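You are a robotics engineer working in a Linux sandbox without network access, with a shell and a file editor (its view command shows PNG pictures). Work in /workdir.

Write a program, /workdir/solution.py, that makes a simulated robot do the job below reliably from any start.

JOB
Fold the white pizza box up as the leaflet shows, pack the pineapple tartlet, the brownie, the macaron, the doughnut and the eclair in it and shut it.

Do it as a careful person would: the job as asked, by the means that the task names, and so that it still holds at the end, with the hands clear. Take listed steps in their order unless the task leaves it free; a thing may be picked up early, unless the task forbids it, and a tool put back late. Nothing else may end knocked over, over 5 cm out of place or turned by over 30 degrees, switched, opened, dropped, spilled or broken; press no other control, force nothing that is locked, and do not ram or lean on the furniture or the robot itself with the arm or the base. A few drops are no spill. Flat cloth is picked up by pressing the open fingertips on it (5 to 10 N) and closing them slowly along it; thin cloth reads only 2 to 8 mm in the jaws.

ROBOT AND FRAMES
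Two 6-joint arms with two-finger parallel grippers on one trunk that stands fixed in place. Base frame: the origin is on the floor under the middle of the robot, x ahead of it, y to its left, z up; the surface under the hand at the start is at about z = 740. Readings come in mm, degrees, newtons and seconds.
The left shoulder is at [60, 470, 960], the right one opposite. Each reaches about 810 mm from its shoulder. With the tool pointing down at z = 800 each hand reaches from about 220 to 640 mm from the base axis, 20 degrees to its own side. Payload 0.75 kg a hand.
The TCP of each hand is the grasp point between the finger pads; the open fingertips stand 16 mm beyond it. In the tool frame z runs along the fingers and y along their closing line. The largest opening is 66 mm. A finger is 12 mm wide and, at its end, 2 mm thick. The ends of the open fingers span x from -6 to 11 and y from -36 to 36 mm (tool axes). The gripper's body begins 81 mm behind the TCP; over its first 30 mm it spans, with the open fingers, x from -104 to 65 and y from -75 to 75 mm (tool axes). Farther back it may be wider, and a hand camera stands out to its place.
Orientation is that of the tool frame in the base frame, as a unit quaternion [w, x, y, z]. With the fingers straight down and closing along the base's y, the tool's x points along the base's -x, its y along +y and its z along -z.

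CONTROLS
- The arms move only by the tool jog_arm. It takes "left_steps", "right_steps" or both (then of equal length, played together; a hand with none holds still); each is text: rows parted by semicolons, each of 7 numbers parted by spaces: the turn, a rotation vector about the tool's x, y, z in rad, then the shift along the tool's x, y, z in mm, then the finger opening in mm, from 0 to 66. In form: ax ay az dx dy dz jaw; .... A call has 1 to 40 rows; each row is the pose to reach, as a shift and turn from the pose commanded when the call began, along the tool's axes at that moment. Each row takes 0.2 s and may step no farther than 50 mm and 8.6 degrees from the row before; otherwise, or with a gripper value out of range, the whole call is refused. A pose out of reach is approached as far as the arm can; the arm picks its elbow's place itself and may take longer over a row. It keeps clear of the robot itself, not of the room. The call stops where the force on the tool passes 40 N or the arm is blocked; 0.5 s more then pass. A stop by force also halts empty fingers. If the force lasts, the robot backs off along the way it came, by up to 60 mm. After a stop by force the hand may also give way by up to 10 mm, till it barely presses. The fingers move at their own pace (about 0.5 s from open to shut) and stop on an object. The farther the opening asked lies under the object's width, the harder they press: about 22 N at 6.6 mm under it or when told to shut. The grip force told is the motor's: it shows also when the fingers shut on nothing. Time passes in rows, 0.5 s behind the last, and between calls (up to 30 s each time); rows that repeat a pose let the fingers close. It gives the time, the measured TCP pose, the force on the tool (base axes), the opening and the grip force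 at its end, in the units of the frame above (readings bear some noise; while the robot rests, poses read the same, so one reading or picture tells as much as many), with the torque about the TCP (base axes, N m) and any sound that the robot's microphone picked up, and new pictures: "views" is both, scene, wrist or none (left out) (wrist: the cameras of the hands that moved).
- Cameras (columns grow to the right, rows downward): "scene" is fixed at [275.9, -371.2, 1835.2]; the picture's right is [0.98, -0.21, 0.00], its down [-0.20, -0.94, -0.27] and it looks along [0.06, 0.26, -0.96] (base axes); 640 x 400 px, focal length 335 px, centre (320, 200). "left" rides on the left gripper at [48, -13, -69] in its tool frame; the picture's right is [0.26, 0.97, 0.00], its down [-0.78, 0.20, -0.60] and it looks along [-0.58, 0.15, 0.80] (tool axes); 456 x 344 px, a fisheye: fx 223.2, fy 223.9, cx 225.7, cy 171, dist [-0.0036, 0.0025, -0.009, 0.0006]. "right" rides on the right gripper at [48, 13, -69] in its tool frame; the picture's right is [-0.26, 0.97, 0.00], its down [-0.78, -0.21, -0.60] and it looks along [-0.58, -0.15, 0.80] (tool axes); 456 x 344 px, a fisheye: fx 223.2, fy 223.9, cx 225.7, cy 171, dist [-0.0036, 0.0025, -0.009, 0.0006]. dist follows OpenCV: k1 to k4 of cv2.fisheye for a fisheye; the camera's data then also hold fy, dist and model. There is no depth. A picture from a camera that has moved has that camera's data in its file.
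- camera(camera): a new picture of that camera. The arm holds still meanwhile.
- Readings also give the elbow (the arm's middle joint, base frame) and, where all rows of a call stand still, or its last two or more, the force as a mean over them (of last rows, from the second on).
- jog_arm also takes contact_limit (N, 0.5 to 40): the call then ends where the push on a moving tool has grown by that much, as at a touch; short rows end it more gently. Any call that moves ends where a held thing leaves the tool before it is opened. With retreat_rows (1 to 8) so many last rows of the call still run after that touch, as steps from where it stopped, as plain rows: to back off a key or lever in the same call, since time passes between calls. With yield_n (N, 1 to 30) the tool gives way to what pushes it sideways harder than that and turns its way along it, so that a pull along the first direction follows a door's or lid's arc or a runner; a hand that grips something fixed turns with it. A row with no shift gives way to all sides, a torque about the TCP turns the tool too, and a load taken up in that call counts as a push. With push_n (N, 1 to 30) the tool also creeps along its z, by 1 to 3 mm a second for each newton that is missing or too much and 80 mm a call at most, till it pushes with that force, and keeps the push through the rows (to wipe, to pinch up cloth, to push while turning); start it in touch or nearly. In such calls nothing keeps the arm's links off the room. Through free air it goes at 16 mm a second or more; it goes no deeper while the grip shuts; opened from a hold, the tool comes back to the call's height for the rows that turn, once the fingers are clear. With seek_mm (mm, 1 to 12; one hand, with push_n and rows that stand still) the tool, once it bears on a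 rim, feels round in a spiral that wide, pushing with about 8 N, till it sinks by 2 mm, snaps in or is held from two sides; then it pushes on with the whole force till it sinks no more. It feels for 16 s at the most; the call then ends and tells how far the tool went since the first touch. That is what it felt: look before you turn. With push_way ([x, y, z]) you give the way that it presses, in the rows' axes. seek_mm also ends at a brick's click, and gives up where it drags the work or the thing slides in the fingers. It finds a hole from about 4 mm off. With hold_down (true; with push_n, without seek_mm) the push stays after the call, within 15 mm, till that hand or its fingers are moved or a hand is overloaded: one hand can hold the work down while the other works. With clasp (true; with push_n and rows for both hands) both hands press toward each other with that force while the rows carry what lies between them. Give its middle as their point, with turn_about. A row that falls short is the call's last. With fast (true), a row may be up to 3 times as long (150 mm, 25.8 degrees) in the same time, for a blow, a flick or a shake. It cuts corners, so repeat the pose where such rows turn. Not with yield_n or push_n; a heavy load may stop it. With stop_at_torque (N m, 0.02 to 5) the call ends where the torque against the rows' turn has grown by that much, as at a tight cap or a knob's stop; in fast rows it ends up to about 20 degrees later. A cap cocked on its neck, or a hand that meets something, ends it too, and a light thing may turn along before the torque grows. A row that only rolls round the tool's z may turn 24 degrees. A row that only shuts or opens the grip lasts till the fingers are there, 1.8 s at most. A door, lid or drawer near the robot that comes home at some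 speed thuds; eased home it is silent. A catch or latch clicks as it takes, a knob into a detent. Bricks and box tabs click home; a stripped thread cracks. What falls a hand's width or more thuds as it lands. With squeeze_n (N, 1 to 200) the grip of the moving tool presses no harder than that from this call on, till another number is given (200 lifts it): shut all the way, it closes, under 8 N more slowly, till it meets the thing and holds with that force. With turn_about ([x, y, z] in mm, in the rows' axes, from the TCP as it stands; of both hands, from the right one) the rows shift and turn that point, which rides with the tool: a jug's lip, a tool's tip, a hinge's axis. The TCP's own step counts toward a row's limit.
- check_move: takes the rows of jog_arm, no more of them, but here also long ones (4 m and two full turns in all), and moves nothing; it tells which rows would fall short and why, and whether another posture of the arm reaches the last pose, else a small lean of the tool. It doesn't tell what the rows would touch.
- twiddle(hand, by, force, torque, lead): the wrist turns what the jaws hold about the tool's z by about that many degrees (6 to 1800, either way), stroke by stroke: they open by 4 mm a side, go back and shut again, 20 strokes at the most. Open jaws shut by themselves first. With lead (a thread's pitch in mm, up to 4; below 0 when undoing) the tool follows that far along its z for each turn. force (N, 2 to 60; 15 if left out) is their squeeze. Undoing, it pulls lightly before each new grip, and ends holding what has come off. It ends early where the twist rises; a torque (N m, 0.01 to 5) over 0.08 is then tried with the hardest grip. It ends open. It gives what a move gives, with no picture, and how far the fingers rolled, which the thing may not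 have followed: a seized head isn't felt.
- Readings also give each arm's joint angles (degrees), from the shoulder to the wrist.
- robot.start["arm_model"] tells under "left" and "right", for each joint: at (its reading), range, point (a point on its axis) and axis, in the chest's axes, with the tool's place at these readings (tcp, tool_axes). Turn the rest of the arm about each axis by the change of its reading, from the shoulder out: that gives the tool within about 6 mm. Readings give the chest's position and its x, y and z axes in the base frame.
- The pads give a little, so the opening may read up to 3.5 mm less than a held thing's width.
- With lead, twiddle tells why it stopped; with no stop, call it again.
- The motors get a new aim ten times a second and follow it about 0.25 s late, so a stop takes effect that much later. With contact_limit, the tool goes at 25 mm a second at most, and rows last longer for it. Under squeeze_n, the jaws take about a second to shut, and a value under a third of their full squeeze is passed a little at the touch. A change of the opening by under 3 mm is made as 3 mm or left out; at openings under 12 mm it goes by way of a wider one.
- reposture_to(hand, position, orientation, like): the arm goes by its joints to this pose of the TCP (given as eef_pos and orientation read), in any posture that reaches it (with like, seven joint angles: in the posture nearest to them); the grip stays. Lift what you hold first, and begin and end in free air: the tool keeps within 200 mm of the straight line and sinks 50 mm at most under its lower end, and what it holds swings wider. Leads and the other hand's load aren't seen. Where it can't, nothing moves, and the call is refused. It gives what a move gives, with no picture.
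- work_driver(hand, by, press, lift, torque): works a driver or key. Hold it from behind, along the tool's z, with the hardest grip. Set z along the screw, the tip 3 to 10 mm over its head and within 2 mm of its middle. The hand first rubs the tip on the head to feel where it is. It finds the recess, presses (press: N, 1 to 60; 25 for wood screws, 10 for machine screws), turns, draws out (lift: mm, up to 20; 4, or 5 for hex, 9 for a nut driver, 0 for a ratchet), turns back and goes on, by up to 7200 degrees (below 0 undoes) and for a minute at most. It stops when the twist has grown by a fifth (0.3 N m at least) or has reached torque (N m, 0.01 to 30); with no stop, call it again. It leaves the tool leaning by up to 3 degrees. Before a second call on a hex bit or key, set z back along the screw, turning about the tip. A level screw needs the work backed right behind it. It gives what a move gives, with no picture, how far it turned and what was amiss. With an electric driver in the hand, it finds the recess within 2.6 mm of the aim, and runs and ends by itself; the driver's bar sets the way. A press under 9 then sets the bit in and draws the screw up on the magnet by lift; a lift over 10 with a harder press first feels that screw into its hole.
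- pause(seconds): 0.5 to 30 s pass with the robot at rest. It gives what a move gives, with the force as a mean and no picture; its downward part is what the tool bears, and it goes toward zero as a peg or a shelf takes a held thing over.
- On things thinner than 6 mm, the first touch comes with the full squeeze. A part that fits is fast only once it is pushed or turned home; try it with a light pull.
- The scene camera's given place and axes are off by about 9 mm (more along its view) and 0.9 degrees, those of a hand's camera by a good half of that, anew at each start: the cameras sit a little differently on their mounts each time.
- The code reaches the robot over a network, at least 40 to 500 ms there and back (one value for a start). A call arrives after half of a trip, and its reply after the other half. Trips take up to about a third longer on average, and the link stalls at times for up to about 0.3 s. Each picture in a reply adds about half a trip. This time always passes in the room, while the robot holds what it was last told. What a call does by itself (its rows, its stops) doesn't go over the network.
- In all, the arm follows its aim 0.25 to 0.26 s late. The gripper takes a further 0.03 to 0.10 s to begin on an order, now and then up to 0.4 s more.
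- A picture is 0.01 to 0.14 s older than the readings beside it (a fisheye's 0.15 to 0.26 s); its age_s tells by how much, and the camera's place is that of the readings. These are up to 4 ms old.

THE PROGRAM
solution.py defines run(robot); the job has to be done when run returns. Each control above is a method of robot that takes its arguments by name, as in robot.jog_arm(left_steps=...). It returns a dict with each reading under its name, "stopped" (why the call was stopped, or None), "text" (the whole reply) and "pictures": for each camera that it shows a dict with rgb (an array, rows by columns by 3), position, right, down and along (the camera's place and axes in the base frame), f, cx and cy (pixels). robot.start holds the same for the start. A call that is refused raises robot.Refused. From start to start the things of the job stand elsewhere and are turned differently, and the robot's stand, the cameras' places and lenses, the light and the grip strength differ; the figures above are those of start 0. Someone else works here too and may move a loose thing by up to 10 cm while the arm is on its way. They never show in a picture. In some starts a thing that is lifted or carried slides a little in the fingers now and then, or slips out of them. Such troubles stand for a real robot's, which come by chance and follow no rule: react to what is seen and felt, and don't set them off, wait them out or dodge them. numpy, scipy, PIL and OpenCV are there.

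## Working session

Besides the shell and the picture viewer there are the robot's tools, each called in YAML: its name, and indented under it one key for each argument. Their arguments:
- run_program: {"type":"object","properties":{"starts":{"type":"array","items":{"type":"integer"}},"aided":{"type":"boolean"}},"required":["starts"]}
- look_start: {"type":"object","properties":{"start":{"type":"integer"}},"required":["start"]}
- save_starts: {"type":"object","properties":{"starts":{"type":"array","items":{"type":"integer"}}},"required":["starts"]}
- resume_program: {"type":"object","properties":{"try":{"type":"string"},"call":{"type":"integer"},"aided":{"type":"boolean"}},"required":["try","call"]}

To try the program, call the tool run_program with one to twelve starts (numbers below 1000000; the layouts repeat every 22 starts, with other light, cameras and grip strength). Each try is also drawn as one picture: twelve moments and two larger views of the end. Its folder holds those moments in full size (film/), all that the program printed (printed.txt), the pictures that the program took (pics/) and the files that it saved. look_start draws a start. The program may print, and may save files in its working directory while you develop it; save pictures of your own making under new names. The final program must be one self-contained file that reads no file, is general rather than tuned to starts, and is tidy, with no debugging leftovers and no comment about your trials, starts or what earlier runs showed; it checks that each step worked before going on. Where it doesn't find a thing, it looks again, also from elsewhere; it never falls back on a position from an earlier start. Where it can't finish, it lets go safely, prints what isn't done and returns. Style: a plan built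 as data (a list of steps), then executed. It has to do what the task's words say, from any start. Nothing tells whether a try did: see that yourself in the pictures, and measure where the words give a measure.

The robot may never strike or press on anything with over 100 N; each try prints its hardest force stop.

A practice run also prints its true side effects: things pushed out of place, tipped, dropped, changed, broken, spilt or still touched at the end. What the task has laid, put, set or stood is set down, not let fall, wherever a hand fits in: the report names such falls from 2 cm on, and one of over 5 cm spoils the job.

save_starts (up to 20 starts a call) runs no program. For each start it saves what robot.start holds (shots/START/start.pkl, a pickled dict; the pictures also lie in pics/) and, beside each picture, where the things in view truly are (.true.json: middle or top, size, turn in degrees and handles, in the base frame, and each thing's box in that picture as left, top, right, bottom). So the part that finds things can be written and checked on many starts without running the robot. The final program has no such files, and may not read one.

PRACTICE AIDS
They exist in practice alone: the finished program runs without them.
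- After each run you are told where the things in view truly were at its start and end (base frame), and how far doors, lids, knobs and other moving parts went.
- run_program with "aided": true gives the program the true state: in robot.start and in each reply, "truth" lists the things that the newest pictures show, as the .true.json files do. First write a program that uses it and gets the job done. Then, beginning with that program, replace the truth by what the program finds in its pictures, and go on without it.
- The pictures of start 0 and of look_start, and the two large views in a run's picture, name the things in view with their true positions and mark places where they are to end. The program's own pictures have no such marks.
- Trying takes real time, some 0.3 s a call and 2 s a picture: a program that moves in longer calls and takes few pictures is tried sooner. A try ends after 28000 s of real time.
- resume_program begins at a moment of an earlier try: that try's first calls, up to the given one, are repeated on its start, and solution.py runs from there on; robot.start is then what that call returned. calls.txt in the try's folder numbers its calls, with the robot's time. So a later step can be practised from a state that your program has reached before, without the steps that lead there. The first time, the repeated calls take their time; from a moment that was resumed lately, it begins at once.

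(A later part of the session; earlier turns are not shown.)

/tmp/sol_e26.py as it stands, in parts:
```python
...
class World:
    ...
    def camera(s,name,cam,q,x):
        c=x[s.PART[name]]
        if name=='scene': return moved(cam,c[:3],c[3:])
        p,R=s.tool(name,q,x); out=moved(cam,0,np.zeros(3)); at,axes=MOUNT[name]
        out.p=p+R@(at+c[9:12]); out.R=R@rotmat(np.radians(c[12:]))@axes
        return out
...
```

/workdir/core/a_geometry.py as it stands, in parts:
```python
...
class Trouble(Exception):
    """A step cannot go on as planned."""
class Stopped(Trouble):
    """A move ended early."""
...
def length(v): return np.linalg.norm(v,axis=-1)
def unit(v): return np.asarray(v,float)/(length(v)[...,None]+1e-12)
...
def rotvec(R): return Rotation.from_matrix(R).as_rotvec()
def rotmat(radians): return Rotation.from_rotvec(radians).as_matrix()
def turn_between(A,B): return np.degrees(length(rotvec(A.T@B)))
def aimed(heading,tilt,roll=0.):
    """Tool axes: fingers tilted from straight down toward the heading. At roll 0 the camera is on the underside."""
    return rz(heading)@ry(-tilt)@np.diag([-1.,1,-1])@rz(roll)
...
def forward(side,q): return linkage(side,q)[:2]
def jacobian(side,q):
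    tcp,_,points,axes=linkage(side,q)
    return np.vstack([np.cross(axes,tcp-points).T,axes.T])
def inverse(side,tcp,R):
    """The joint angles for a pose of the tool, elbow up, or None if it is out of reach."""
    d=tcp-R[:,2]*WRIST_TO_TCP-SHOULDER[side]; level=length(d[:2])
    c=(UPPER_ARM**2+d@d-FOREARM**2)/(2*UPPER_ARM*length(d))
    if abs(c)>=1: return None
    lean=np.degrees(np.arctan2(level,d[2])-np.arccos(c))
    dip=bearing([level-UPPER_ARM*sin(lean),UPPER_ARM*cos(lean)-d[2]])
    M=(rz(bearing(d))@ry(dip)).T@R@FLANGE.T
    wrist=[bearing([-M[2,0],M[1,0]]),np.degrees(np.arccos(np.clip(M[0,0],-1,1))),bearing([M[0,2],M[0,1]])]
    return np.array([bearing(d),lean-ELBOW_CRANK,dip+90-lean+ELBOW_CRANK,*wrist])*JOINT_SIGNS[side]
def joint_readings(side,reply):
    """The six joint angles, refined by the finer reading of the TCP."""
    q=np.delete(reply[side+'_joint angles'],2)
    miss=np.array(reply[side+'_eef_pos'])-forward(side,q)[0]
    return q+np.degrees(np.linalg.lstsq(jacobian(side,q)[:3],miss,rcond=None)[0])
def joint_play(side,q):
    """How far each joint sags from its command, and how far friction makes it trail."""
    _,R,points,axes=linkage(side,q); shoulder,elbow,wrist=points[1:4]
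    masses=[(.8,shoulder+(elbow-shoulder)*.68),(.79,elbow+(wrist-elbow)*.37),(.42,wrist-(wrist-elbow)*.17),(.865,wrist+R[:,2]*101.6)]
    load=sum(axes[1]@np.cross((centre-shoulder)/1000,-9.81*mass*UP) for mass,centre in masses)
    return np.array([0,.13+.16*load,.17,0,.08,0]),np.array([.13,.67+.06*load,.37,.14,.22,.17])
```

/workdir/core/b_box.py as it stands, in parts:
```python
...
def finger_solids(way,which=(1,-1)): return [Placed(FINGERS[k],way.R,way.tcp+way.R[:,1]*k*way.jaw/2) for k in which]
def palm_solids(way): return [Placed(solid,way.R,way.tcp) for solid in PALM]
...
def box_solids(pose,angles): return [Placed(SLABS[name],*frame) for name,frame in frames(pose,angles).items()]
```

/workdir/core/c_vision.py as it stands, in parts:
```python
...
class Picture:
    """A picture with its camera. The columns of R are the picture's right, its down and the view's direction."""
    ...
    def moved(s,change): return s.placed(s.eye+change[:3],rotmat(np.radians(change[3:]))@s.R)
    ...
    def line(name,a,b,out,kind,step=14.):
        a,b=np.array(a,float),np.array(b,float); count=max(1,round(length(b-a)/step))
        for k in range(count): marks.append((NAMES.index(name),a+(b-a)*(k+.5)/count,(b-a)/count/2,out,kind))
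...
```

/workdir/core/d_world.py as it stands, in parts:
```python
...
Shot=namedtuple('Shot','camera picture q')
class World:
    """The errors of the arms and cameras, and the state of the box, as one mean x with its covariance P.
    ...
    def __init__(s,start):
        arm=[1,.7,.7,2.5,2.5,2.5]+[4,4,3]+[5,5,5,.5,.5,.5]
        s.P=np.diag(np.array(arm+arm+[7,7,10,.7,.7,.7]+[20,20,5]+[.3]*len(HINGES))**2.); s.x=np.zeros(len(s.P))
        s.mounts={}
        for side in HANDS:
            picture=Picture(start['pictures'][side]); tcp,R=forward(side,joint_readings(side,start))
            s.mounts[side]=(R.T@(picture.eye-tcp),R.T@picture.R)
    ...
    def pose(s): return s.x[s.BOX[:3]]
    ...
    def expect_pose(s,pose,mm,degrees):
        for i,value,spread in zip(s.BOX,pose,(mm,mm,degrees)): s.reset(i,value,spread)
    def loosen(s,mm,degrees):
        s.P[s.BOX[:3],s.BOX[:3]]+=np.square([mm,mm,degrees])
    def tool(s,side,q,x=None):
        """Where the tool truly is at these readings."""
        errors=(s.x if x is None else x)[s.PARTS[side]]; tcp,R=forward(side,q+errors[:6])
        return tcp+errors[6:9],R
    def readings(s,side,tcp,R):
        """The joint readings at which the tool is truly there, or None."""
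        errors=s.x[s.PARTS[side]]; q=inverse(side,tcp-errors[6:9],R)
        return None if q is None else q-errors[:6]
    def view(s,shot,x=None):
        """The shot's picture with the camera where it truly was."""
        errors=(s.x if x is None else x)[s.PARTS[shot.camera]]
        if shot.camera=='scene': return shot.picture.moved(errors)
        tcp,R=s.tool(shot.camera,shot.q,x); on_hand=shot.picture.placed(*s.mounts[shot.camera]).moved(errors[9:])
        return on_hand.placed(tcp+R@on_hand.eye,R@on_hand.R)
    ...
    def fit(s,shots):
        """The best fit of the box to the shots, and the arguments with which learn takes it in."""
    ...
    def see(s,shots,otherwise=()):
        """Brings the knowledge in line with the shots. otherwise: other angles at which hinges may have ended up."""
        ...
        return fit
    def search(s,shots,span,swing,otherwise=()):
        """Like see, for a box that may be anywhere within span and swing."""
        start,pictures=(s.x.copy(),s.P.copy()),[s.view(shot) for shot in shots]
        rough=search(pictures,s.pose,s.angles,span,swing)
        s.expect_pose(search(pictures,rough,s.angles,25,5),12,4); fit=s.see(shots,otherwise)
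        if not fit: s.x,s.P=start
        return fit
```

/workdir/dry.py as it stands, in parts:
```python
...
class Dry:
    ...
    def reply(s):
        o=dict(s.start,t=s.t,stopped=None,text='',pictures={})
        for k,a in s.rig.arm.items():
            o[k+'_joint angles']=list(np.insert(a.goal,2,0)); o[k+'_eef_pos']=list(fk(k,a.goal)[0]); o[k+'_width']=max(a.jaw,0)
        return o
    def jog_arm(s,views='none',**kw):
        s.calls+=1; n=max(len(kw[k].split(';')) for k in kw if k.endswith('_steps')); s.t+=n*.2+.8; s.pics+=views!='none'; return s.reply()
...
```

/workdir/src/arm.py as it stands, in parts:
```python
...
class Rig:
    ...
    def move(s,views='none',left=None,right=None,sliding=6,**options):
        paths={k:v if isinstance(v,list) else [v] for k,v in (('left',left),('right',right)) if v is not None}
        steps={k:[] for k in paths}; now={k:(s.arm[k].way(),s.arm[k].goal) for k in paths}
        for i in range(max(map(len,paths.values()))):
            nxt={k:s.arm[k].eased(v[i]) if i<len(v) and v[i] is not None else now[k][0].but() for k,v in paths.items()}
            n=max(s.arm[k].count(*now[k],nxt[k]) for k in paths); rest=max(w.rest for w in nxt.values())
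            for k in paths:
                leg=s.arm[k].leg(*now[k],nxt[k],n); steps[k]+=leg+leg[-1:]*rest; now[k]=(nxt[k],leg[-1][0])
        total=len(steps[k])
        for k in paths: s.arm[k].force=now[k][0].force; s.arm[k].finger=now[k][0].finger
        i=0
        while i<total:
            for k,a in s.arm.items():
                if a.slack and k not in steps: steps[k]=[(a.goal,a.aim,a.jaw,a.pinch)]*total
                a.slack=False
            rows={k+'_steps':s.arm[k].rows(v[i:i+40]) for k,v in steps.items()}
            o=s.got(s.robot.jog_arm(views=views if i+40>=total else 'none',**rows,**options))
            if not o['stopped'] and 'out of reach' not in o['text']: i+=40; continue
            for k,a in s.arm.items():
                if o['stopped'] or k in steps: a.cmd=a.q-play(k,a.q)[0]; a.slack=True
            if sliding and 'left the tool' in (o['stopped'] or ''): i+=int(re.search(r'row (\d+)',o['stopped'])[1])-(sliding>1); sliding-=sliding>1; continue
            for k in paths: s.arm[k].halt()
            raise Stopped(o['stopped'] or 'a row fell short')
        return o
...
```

View /workdir/v/a.png

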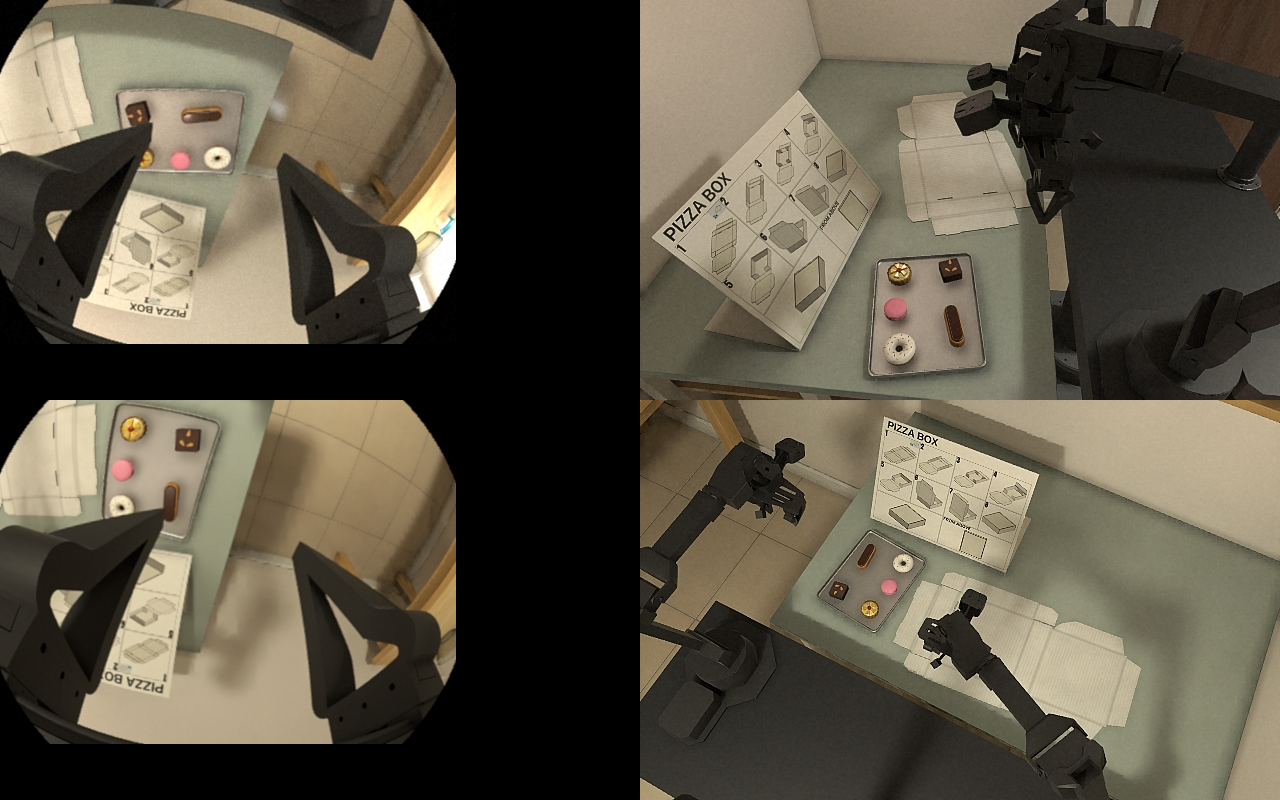

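```bash
cd /workdir && cat > core/e_motion.py <<'E'
'## Moving the arms'
ROW_TIME,MOST_ROWS,WIDEST=.2,40,66.
class Way:
    """A waypoint: at is the place of one fingertip (finger 1 or -1) or of the point between both (0).

    The hand exerts force there. With pinch the jaws are told to shut, and jaw is the width they should meet. rest
    counts rows of standing still. A free waypoint is reached by the joints, any other along a straight line.
    """
    def __init__(s,at,R,jaw=0.,finger=0,force=(0,0,0),pinch=False,speed=120.,rest=0,free=False):
        s.at,s.R,s.force=np.array(at,float),R,np.array(force,float)
        s.jaw,s.finger,s.pinch=jaw,finger,pinch
        s.speed,s.rest,s.free=speed,rest,free
    def but(s,**changes): return Way(**{**vars(s),'rest':0,'free':False,**changes})
    def plus(s,shift,**changes): return s.but(at=s.at+shift,**changes)
    def up(s,mm,**changes): return s.plus(UP*mm,**changes)
    def back(s,mm,**changes): return s.plus(-s.R[:,2]*mm,**changes)
    @property
    def tip(s):
        """From the TCP to the fingertip."""
        return s.R@[3.,s.finger*(s.jaw/2+.5),15.6]
    @property
    def tcp(s): return s.at-s.tip
def blend(a,b,part):
    at,jaw,finger,force=(p+(q-p)*part for p,q in zip((a.at,a.jaw,a.finger,a.force),(b.at,b.jaw,b.finger,b.force)))
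    return Way(at,a.R@rotmat(rotvec(a.R.T@b.R)*part),jaw,finger,force,b.pinch)
Row=namedtuple('Row','way goal aim')
class Arm:
    """One arm. A row's goal is the joint readings wanted; its aim lies so far beyond that the force results."""
    def __init__(s,rig,side):
        s.rig,s.side,s.world=rig,side,rig.world; s.read(rig.reply)
        s.command,s.trend,s.slack,s.holding=s.q,np.zeros(6),False,None
        s.row=Row(s.way_at(s.q,s.width,0),s.q,s.q)
    def read(s,reply): s.q,s.width=joint_readings(s.side,reply),reply[s.side+'_width']
    def way_at(s,q,jaw,finger,**more):
        way=Way(*s.world.tool(s.side,q),jaw,finger,**more)
        return way.plus(way.tip)
    @property
    def way(s):
        """The waypoint at which the hand was last told to be."""
        last=s.row.way
        return s.way_at(s.row.goal,last.jaw,last.finger,force=last.force,pinch=last.pinch)
    @property
    def here(s):
        """Where the hand is."""
        return s.way_at(s.q,s.width,s.row.way.finger)
    def halt(s):
        s.row=Row(s.row.way.but(jaw=s.width,force=(0,0,0)),s.q,s.q); s.slack,s.holding=False,None
    def joints(s,way):
        """The joint readings for a waypoint, or None if it is out of reach."""
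        q=s.world.readings(s.side,way.tcp,way.R)
        return q if q is not None and ((q>JOINT_RANGES[:,0])&(q<JOINT_RANGES[:,1])).all() else None
    def eased(s,way):
        """The waypoint, leaned about its fingertip as little as the arm's reach demands."""
        axis=np.cross(unit((way.at-SHOULDER[s.side])*[1,1,0]),UP)
        for lean in np.radians(np.arange(0,55,.5)):
            leaned=way.but(R=rotmat(axis*lean)@way.R,rest=way.rest,free=way.free); q=s.world.readings(s.side,leaned.tcp,leaned.R)
            if q is not None and q[2]>JOINT_RANGES[2,0]+2 and q[1]<JOINT_RANGES[1,1]-1: return leaned
        return way
    def leg(s,start,end,count):
        """So many rows from the row start to the waypoint end."""
        rows,last=[],s.joints(end)
        for part in np.arange(1,count+1)/count:
            way=blend(start.way,end,part)
            q=None if last is None else start.goal+(last-start.goal)*part if end.free else s.joints(way)
            if q is None: raise Trouble(f'the {s.side} hand cannot reach {end.at.round()}')
            wrench=np.r_[way.force,np.cross(way.tip,way.force)]/1000
            rows.append(Row(way,q,q+jacobian(s.side,q).T@wrench/JOINT_STIFFNESS))
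        return rows
    def rows_needed(s,start,end):
        a=start.way
        count=max(length(end.at-a.at)/end.speed/ROW_TIME,length(end.force-a.force)/2,abs(end.jaw-a.jaw)/25,1)
        while True:
            count=int(np.ceil(count)); poses=[forward(s.side,row.goal) for row in [start]+s.leg(start,end,count)]
            stride=max(max(length(p-q)/26,turn_between(A,B)/6.6) for (p,A),(q,B) in zip(poses,poses[1:]))
            if stride<=1: return count
            count*=stride
    def text(s,rows):
        """The rows as jog_arm takes them, with the joints' sag and friction made up for."""
        origin,axes=tcp,R=forward(s.side,s.command); lines=[]
        for row in rows:
            step=row.aim-s.row.aim; s.trend,s.row=np.where(np.abs(step)>.02,np.sign(step),s.trend),row
            sag,trail=joint_play(s.side,row.goal); wanted=row.aim-sag+trail*s.trend; far,turned=forward(s.side,wanted)
            s.command=s.command+(wanted-s.command)/max(length(far-tcp)/48,turn_between(R,turned)/8.3,1)
            tcp,R=forward(s.side,s.command); jaw=0 if row.way.pinch else np.clip(row.way.jaw,0,WIDEST)
            lines.append(' '.join(f'{x:.5f}' for x in (*rotvec(axes.T@R),*(tcp-origin)@axes,jaw)))
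        return '; '.join(lines)
    def sync(s):
        """Makes the commanded pose a known one."""
        tcp,R=forward(s.side,s.q); s.command=s.q; x,y,z,w=Rotation.from_matrix(R).as_quat().tolist()
        s.halt(); s.rig.take(s.rig.robot.reposture_to(hand=s.side,position=tcp.tolist(),orientation=[w,x,y,z]))
    def go(s,*ways,**options): return s.rig.move({s.side:ways},**options)
    def clearance(s,way,solids,most):
        return gap(finger_solids(way)+palm_solids(way),solids,most)
    def route(s,goal):
        """Waypoints up, across and down to the goal, clear of the box on the way across."""
        start,goal=s.way.but(force=(0,0,0),pinch=False),s.eased(goal); box=box_solids(s.world.pose,s.world.angles)
        for height in TABLE+np.array([72,100,130,165,200,240,280]):
            first,last=(s.eased(w.up(max(0,height-min(w.tcp[2]+w.but(finger=k).tip[2] for k in (-1,1))))) for w in (start,goal))
            last=last.but(force=(0,0,0),speed=160.,free=True); rows=s.leg(Row(first,s.joints(first) if s.joints(first) is not None else s.q,None),last,9)
            if all(s.clearance(s.way_at(row.goal,row.way.jaw,0),box,12)>=12 for row in rows): break
        return [first,last,goal.but(rest=goal.rest)]
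FOLDING_PLACE,PACKING_PLACE=np.array([414.,-88,0]),np.array([415.,12,0])
LOOKOUTS={'left':((-20,215,135),aimed(-90,5)),'right':((0,-270,135),aimed(90,5))}
Hold=namedtuple('Hold','side at R force')
class Rig:
    """The robot with what it knows. place is where the box is being worked on."""
    def __init__(s,robot):
        s.robot,s.reply,s.world=robot,robot.start,World(robot.start); s.place=FOLDING_PLACE
        s.arms={side:Arm(s,side) for side in HANDS}; s.left,s.right=s.arms.values()
    def take(s,reply):
        s.reply=reply
        for arm in s.arms.values(): arm.read(reply)
    @property
    def axes(s): return rz(s.world.pose[2])
    def at(s,u,v,z,pose=None):
        """A point of the box's frame in the base frame."""
        x,y,turn=s.world.pose if pose is None else pose
        return rz(turn)@[u,v,z]+[x,y,TABLE]
    def local(s,point): return (point-s.at(0,0,0))@s.axes
    def way(s,at,R,*more,**named):
        """A waypoint given in the box's frame."""
        return Way(s.at(*at),s.axes@R,*more,**named)
    def rows(s,paths):
        """The rows of the hands for their waypoints, which they reach together."""
        rows={side:[s.arms[side].row._replace(way=s.arms[side].way)] for side in paths}
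        for ways in zip(*paths.values()):
            ends={side:s.arms[side].eased(way) for side,way in zip(paths,ways)}
            count=max(s.arms[side].rows_needed(rows[side][-1],end) for side,end in ends.items())
            for side,end in ends.items():
                rows[side]+=s.arms[side].leg(rows[side][-1],end,count); rows[side]+=rows[side][-1:]*max(way.rest for way in ways)
        return {side:them[1:] for side,them in rows.items()}
    def move(s,paths,slips=6,**options):
        """Moves the hands along their waypoints, going on so many times when card slips off a finger.

        Gives the number of clicks heard.
        """
        rows=s.rows(paths); total,done,clicks=max(map(len,rows.values())),0,0
        while done<total:
            for side,arm in s.arms.items():
                if arm.slack: rows.setdefault(side,[arm.row]*total)
                arm.slack=False
            steps={side+'_steps':s.arms[side].text(them[done:done+MOST_ROWS]) for side,them in rows.items()}
            s.take(s.robot.jog_arm(views='none',**steps,**options)); stopped=s.reply['stopped']
            clicks+=sum(line.count('click') for line in s.reply['text'].splitlines() if 'heard' in line)
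            if not stopped and 'out of reach' not in s.reply['text']:
                done+=MOST_ROWS
                continue
            for side,arm in s.arms.items():
                if stopped or side in rows: arm.command,arm.slack=arm.q-joint_play(side,arm.q)[0],True
            if not (slips and stopped and 'left the tool' in stopped):
                for side in paths: s.arms[side].halt()
                raise Stopped(stopped or 'a row fell short')
            slips-=1; done+=int(re.search(r'row (\d+)',stopped)[1])-1
        return clicks
    def shot(s,camera):
        picture=Picture(s.robot.camera(camera=camera)['pictures'][camera])
        return Shot(camera,picture,s.arms[camera].q if camera in HANDS else None)
    def look(s,*cameras,otherwise=()):
        """Looks how the box stands, and makes sure that it has not been moved."""
        before=s.world.pose.copy(); s.world.loosen(2,.6)
        if not s.world.find([s.shot(camera) for camera in cameras],otherwise): raise Trouble('the box is not to be seen')
        if length(s.world.pose[:2]-before[:2])>20 or abs(s.world.pose[2]-before[2])>8: raise Trouble('the box has moved')
    def release(s,arm):
        """Ends a hold, or any other force of the hand."""
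        arm.holding=None
        if arm.way.force.any(): arm.go(arm.way.but(force=(0,0,0)))
    def park(s,*arms):
        """Takes the hands to their lookouts, high enough to be clear of the box."""
        for arm in arms:
            at,R=LOOKOUTS[arm.side]; way=Way(s.at(*at,s.place),R,WIDEST); box=box_solids(s.world.pose,s.world.angles)
            while arm.clearance(way,box,20)<20: way=way.up(20)
            s.release(arm)
            if length(arm.way.at-way.at)>5: arm.go(*arm.route(way))
    def hold(s,hold):
        """Presses the box down with one hand, the other being out of the way."""
        arm=s.arms[hold.side]
        if arm.holding is not hold:
            s.park(s.left if arm is s.right else s.right); s.release(arm)
            arm.go(*arm.route(s.way(hold.at,hold.R,WIDEST).up(70))); s.look(*HANDS); spot=s.way(hold.at,hold.R)
            arm.go(spot.up(70),spot.up(8),spot.but(speed=40),spot.but(force=-UP*hold.force)); arm.holding=hold
    def survey(s):
        """Finds the box anew from both lookouts and the scene camera."""
        s.park(s.left,s.right); s.world.loosen(6,2)
        return s.world.find([s.shot(camera) for camera in (*HANDS,'scene')])
    def let_go(s):
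        """Backs both hands out of wherever they are."""
        for arm in s.arms.values():
            s.release(arm); way=arm.here.but(jaw=min(WIDEST,arm.width+14*arm.way.pinch))
            arm.go(way.but(rest=2),way.back(55),squeeze_n=200)
E
python - <<'E'
import re
p='/workdir/core/d_world.py'; t=open(p).read()
t=t[:t.index('    def search(s,shots')]+'''    def search(s,shots,span,swing,otherwise=()):
        """Like see, for a box that may be anywhere within span and swing."""
        start,pictures=(s.x.copy(),s.P.copy()),[s.view(shot) for shot in shots]
        rough=search(pictures,s.pose,s.angles,span,swing)
        s.expect_pose(search(pictures,rough,s.angles,25,5),12,4); fit=s.see(shots,otherwise)
        if not fit: s.x,s.P=start
        return fit
    def find(s,shots,otherwise=()):
        """Sees the box where it is expected or, if that fits poorly, wherever else it fits much better."""
        start=s.x.copy(),s.P.copy(); fit=s.see(shots,otherwise)
        if fit and fit.share>.7: return fit
        near=s.x,s.P; s.x,s.P=start; elsewhere=s.search(shots,120,35,otherwise)
        if elsewhere and elsewhere.merit>(fit.merit if fit else 10)+15: return elsewhere
        s.x,s.P=near
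        return fit
'''
open(p,'w').write(t)
E
```

```text
(no output)
```

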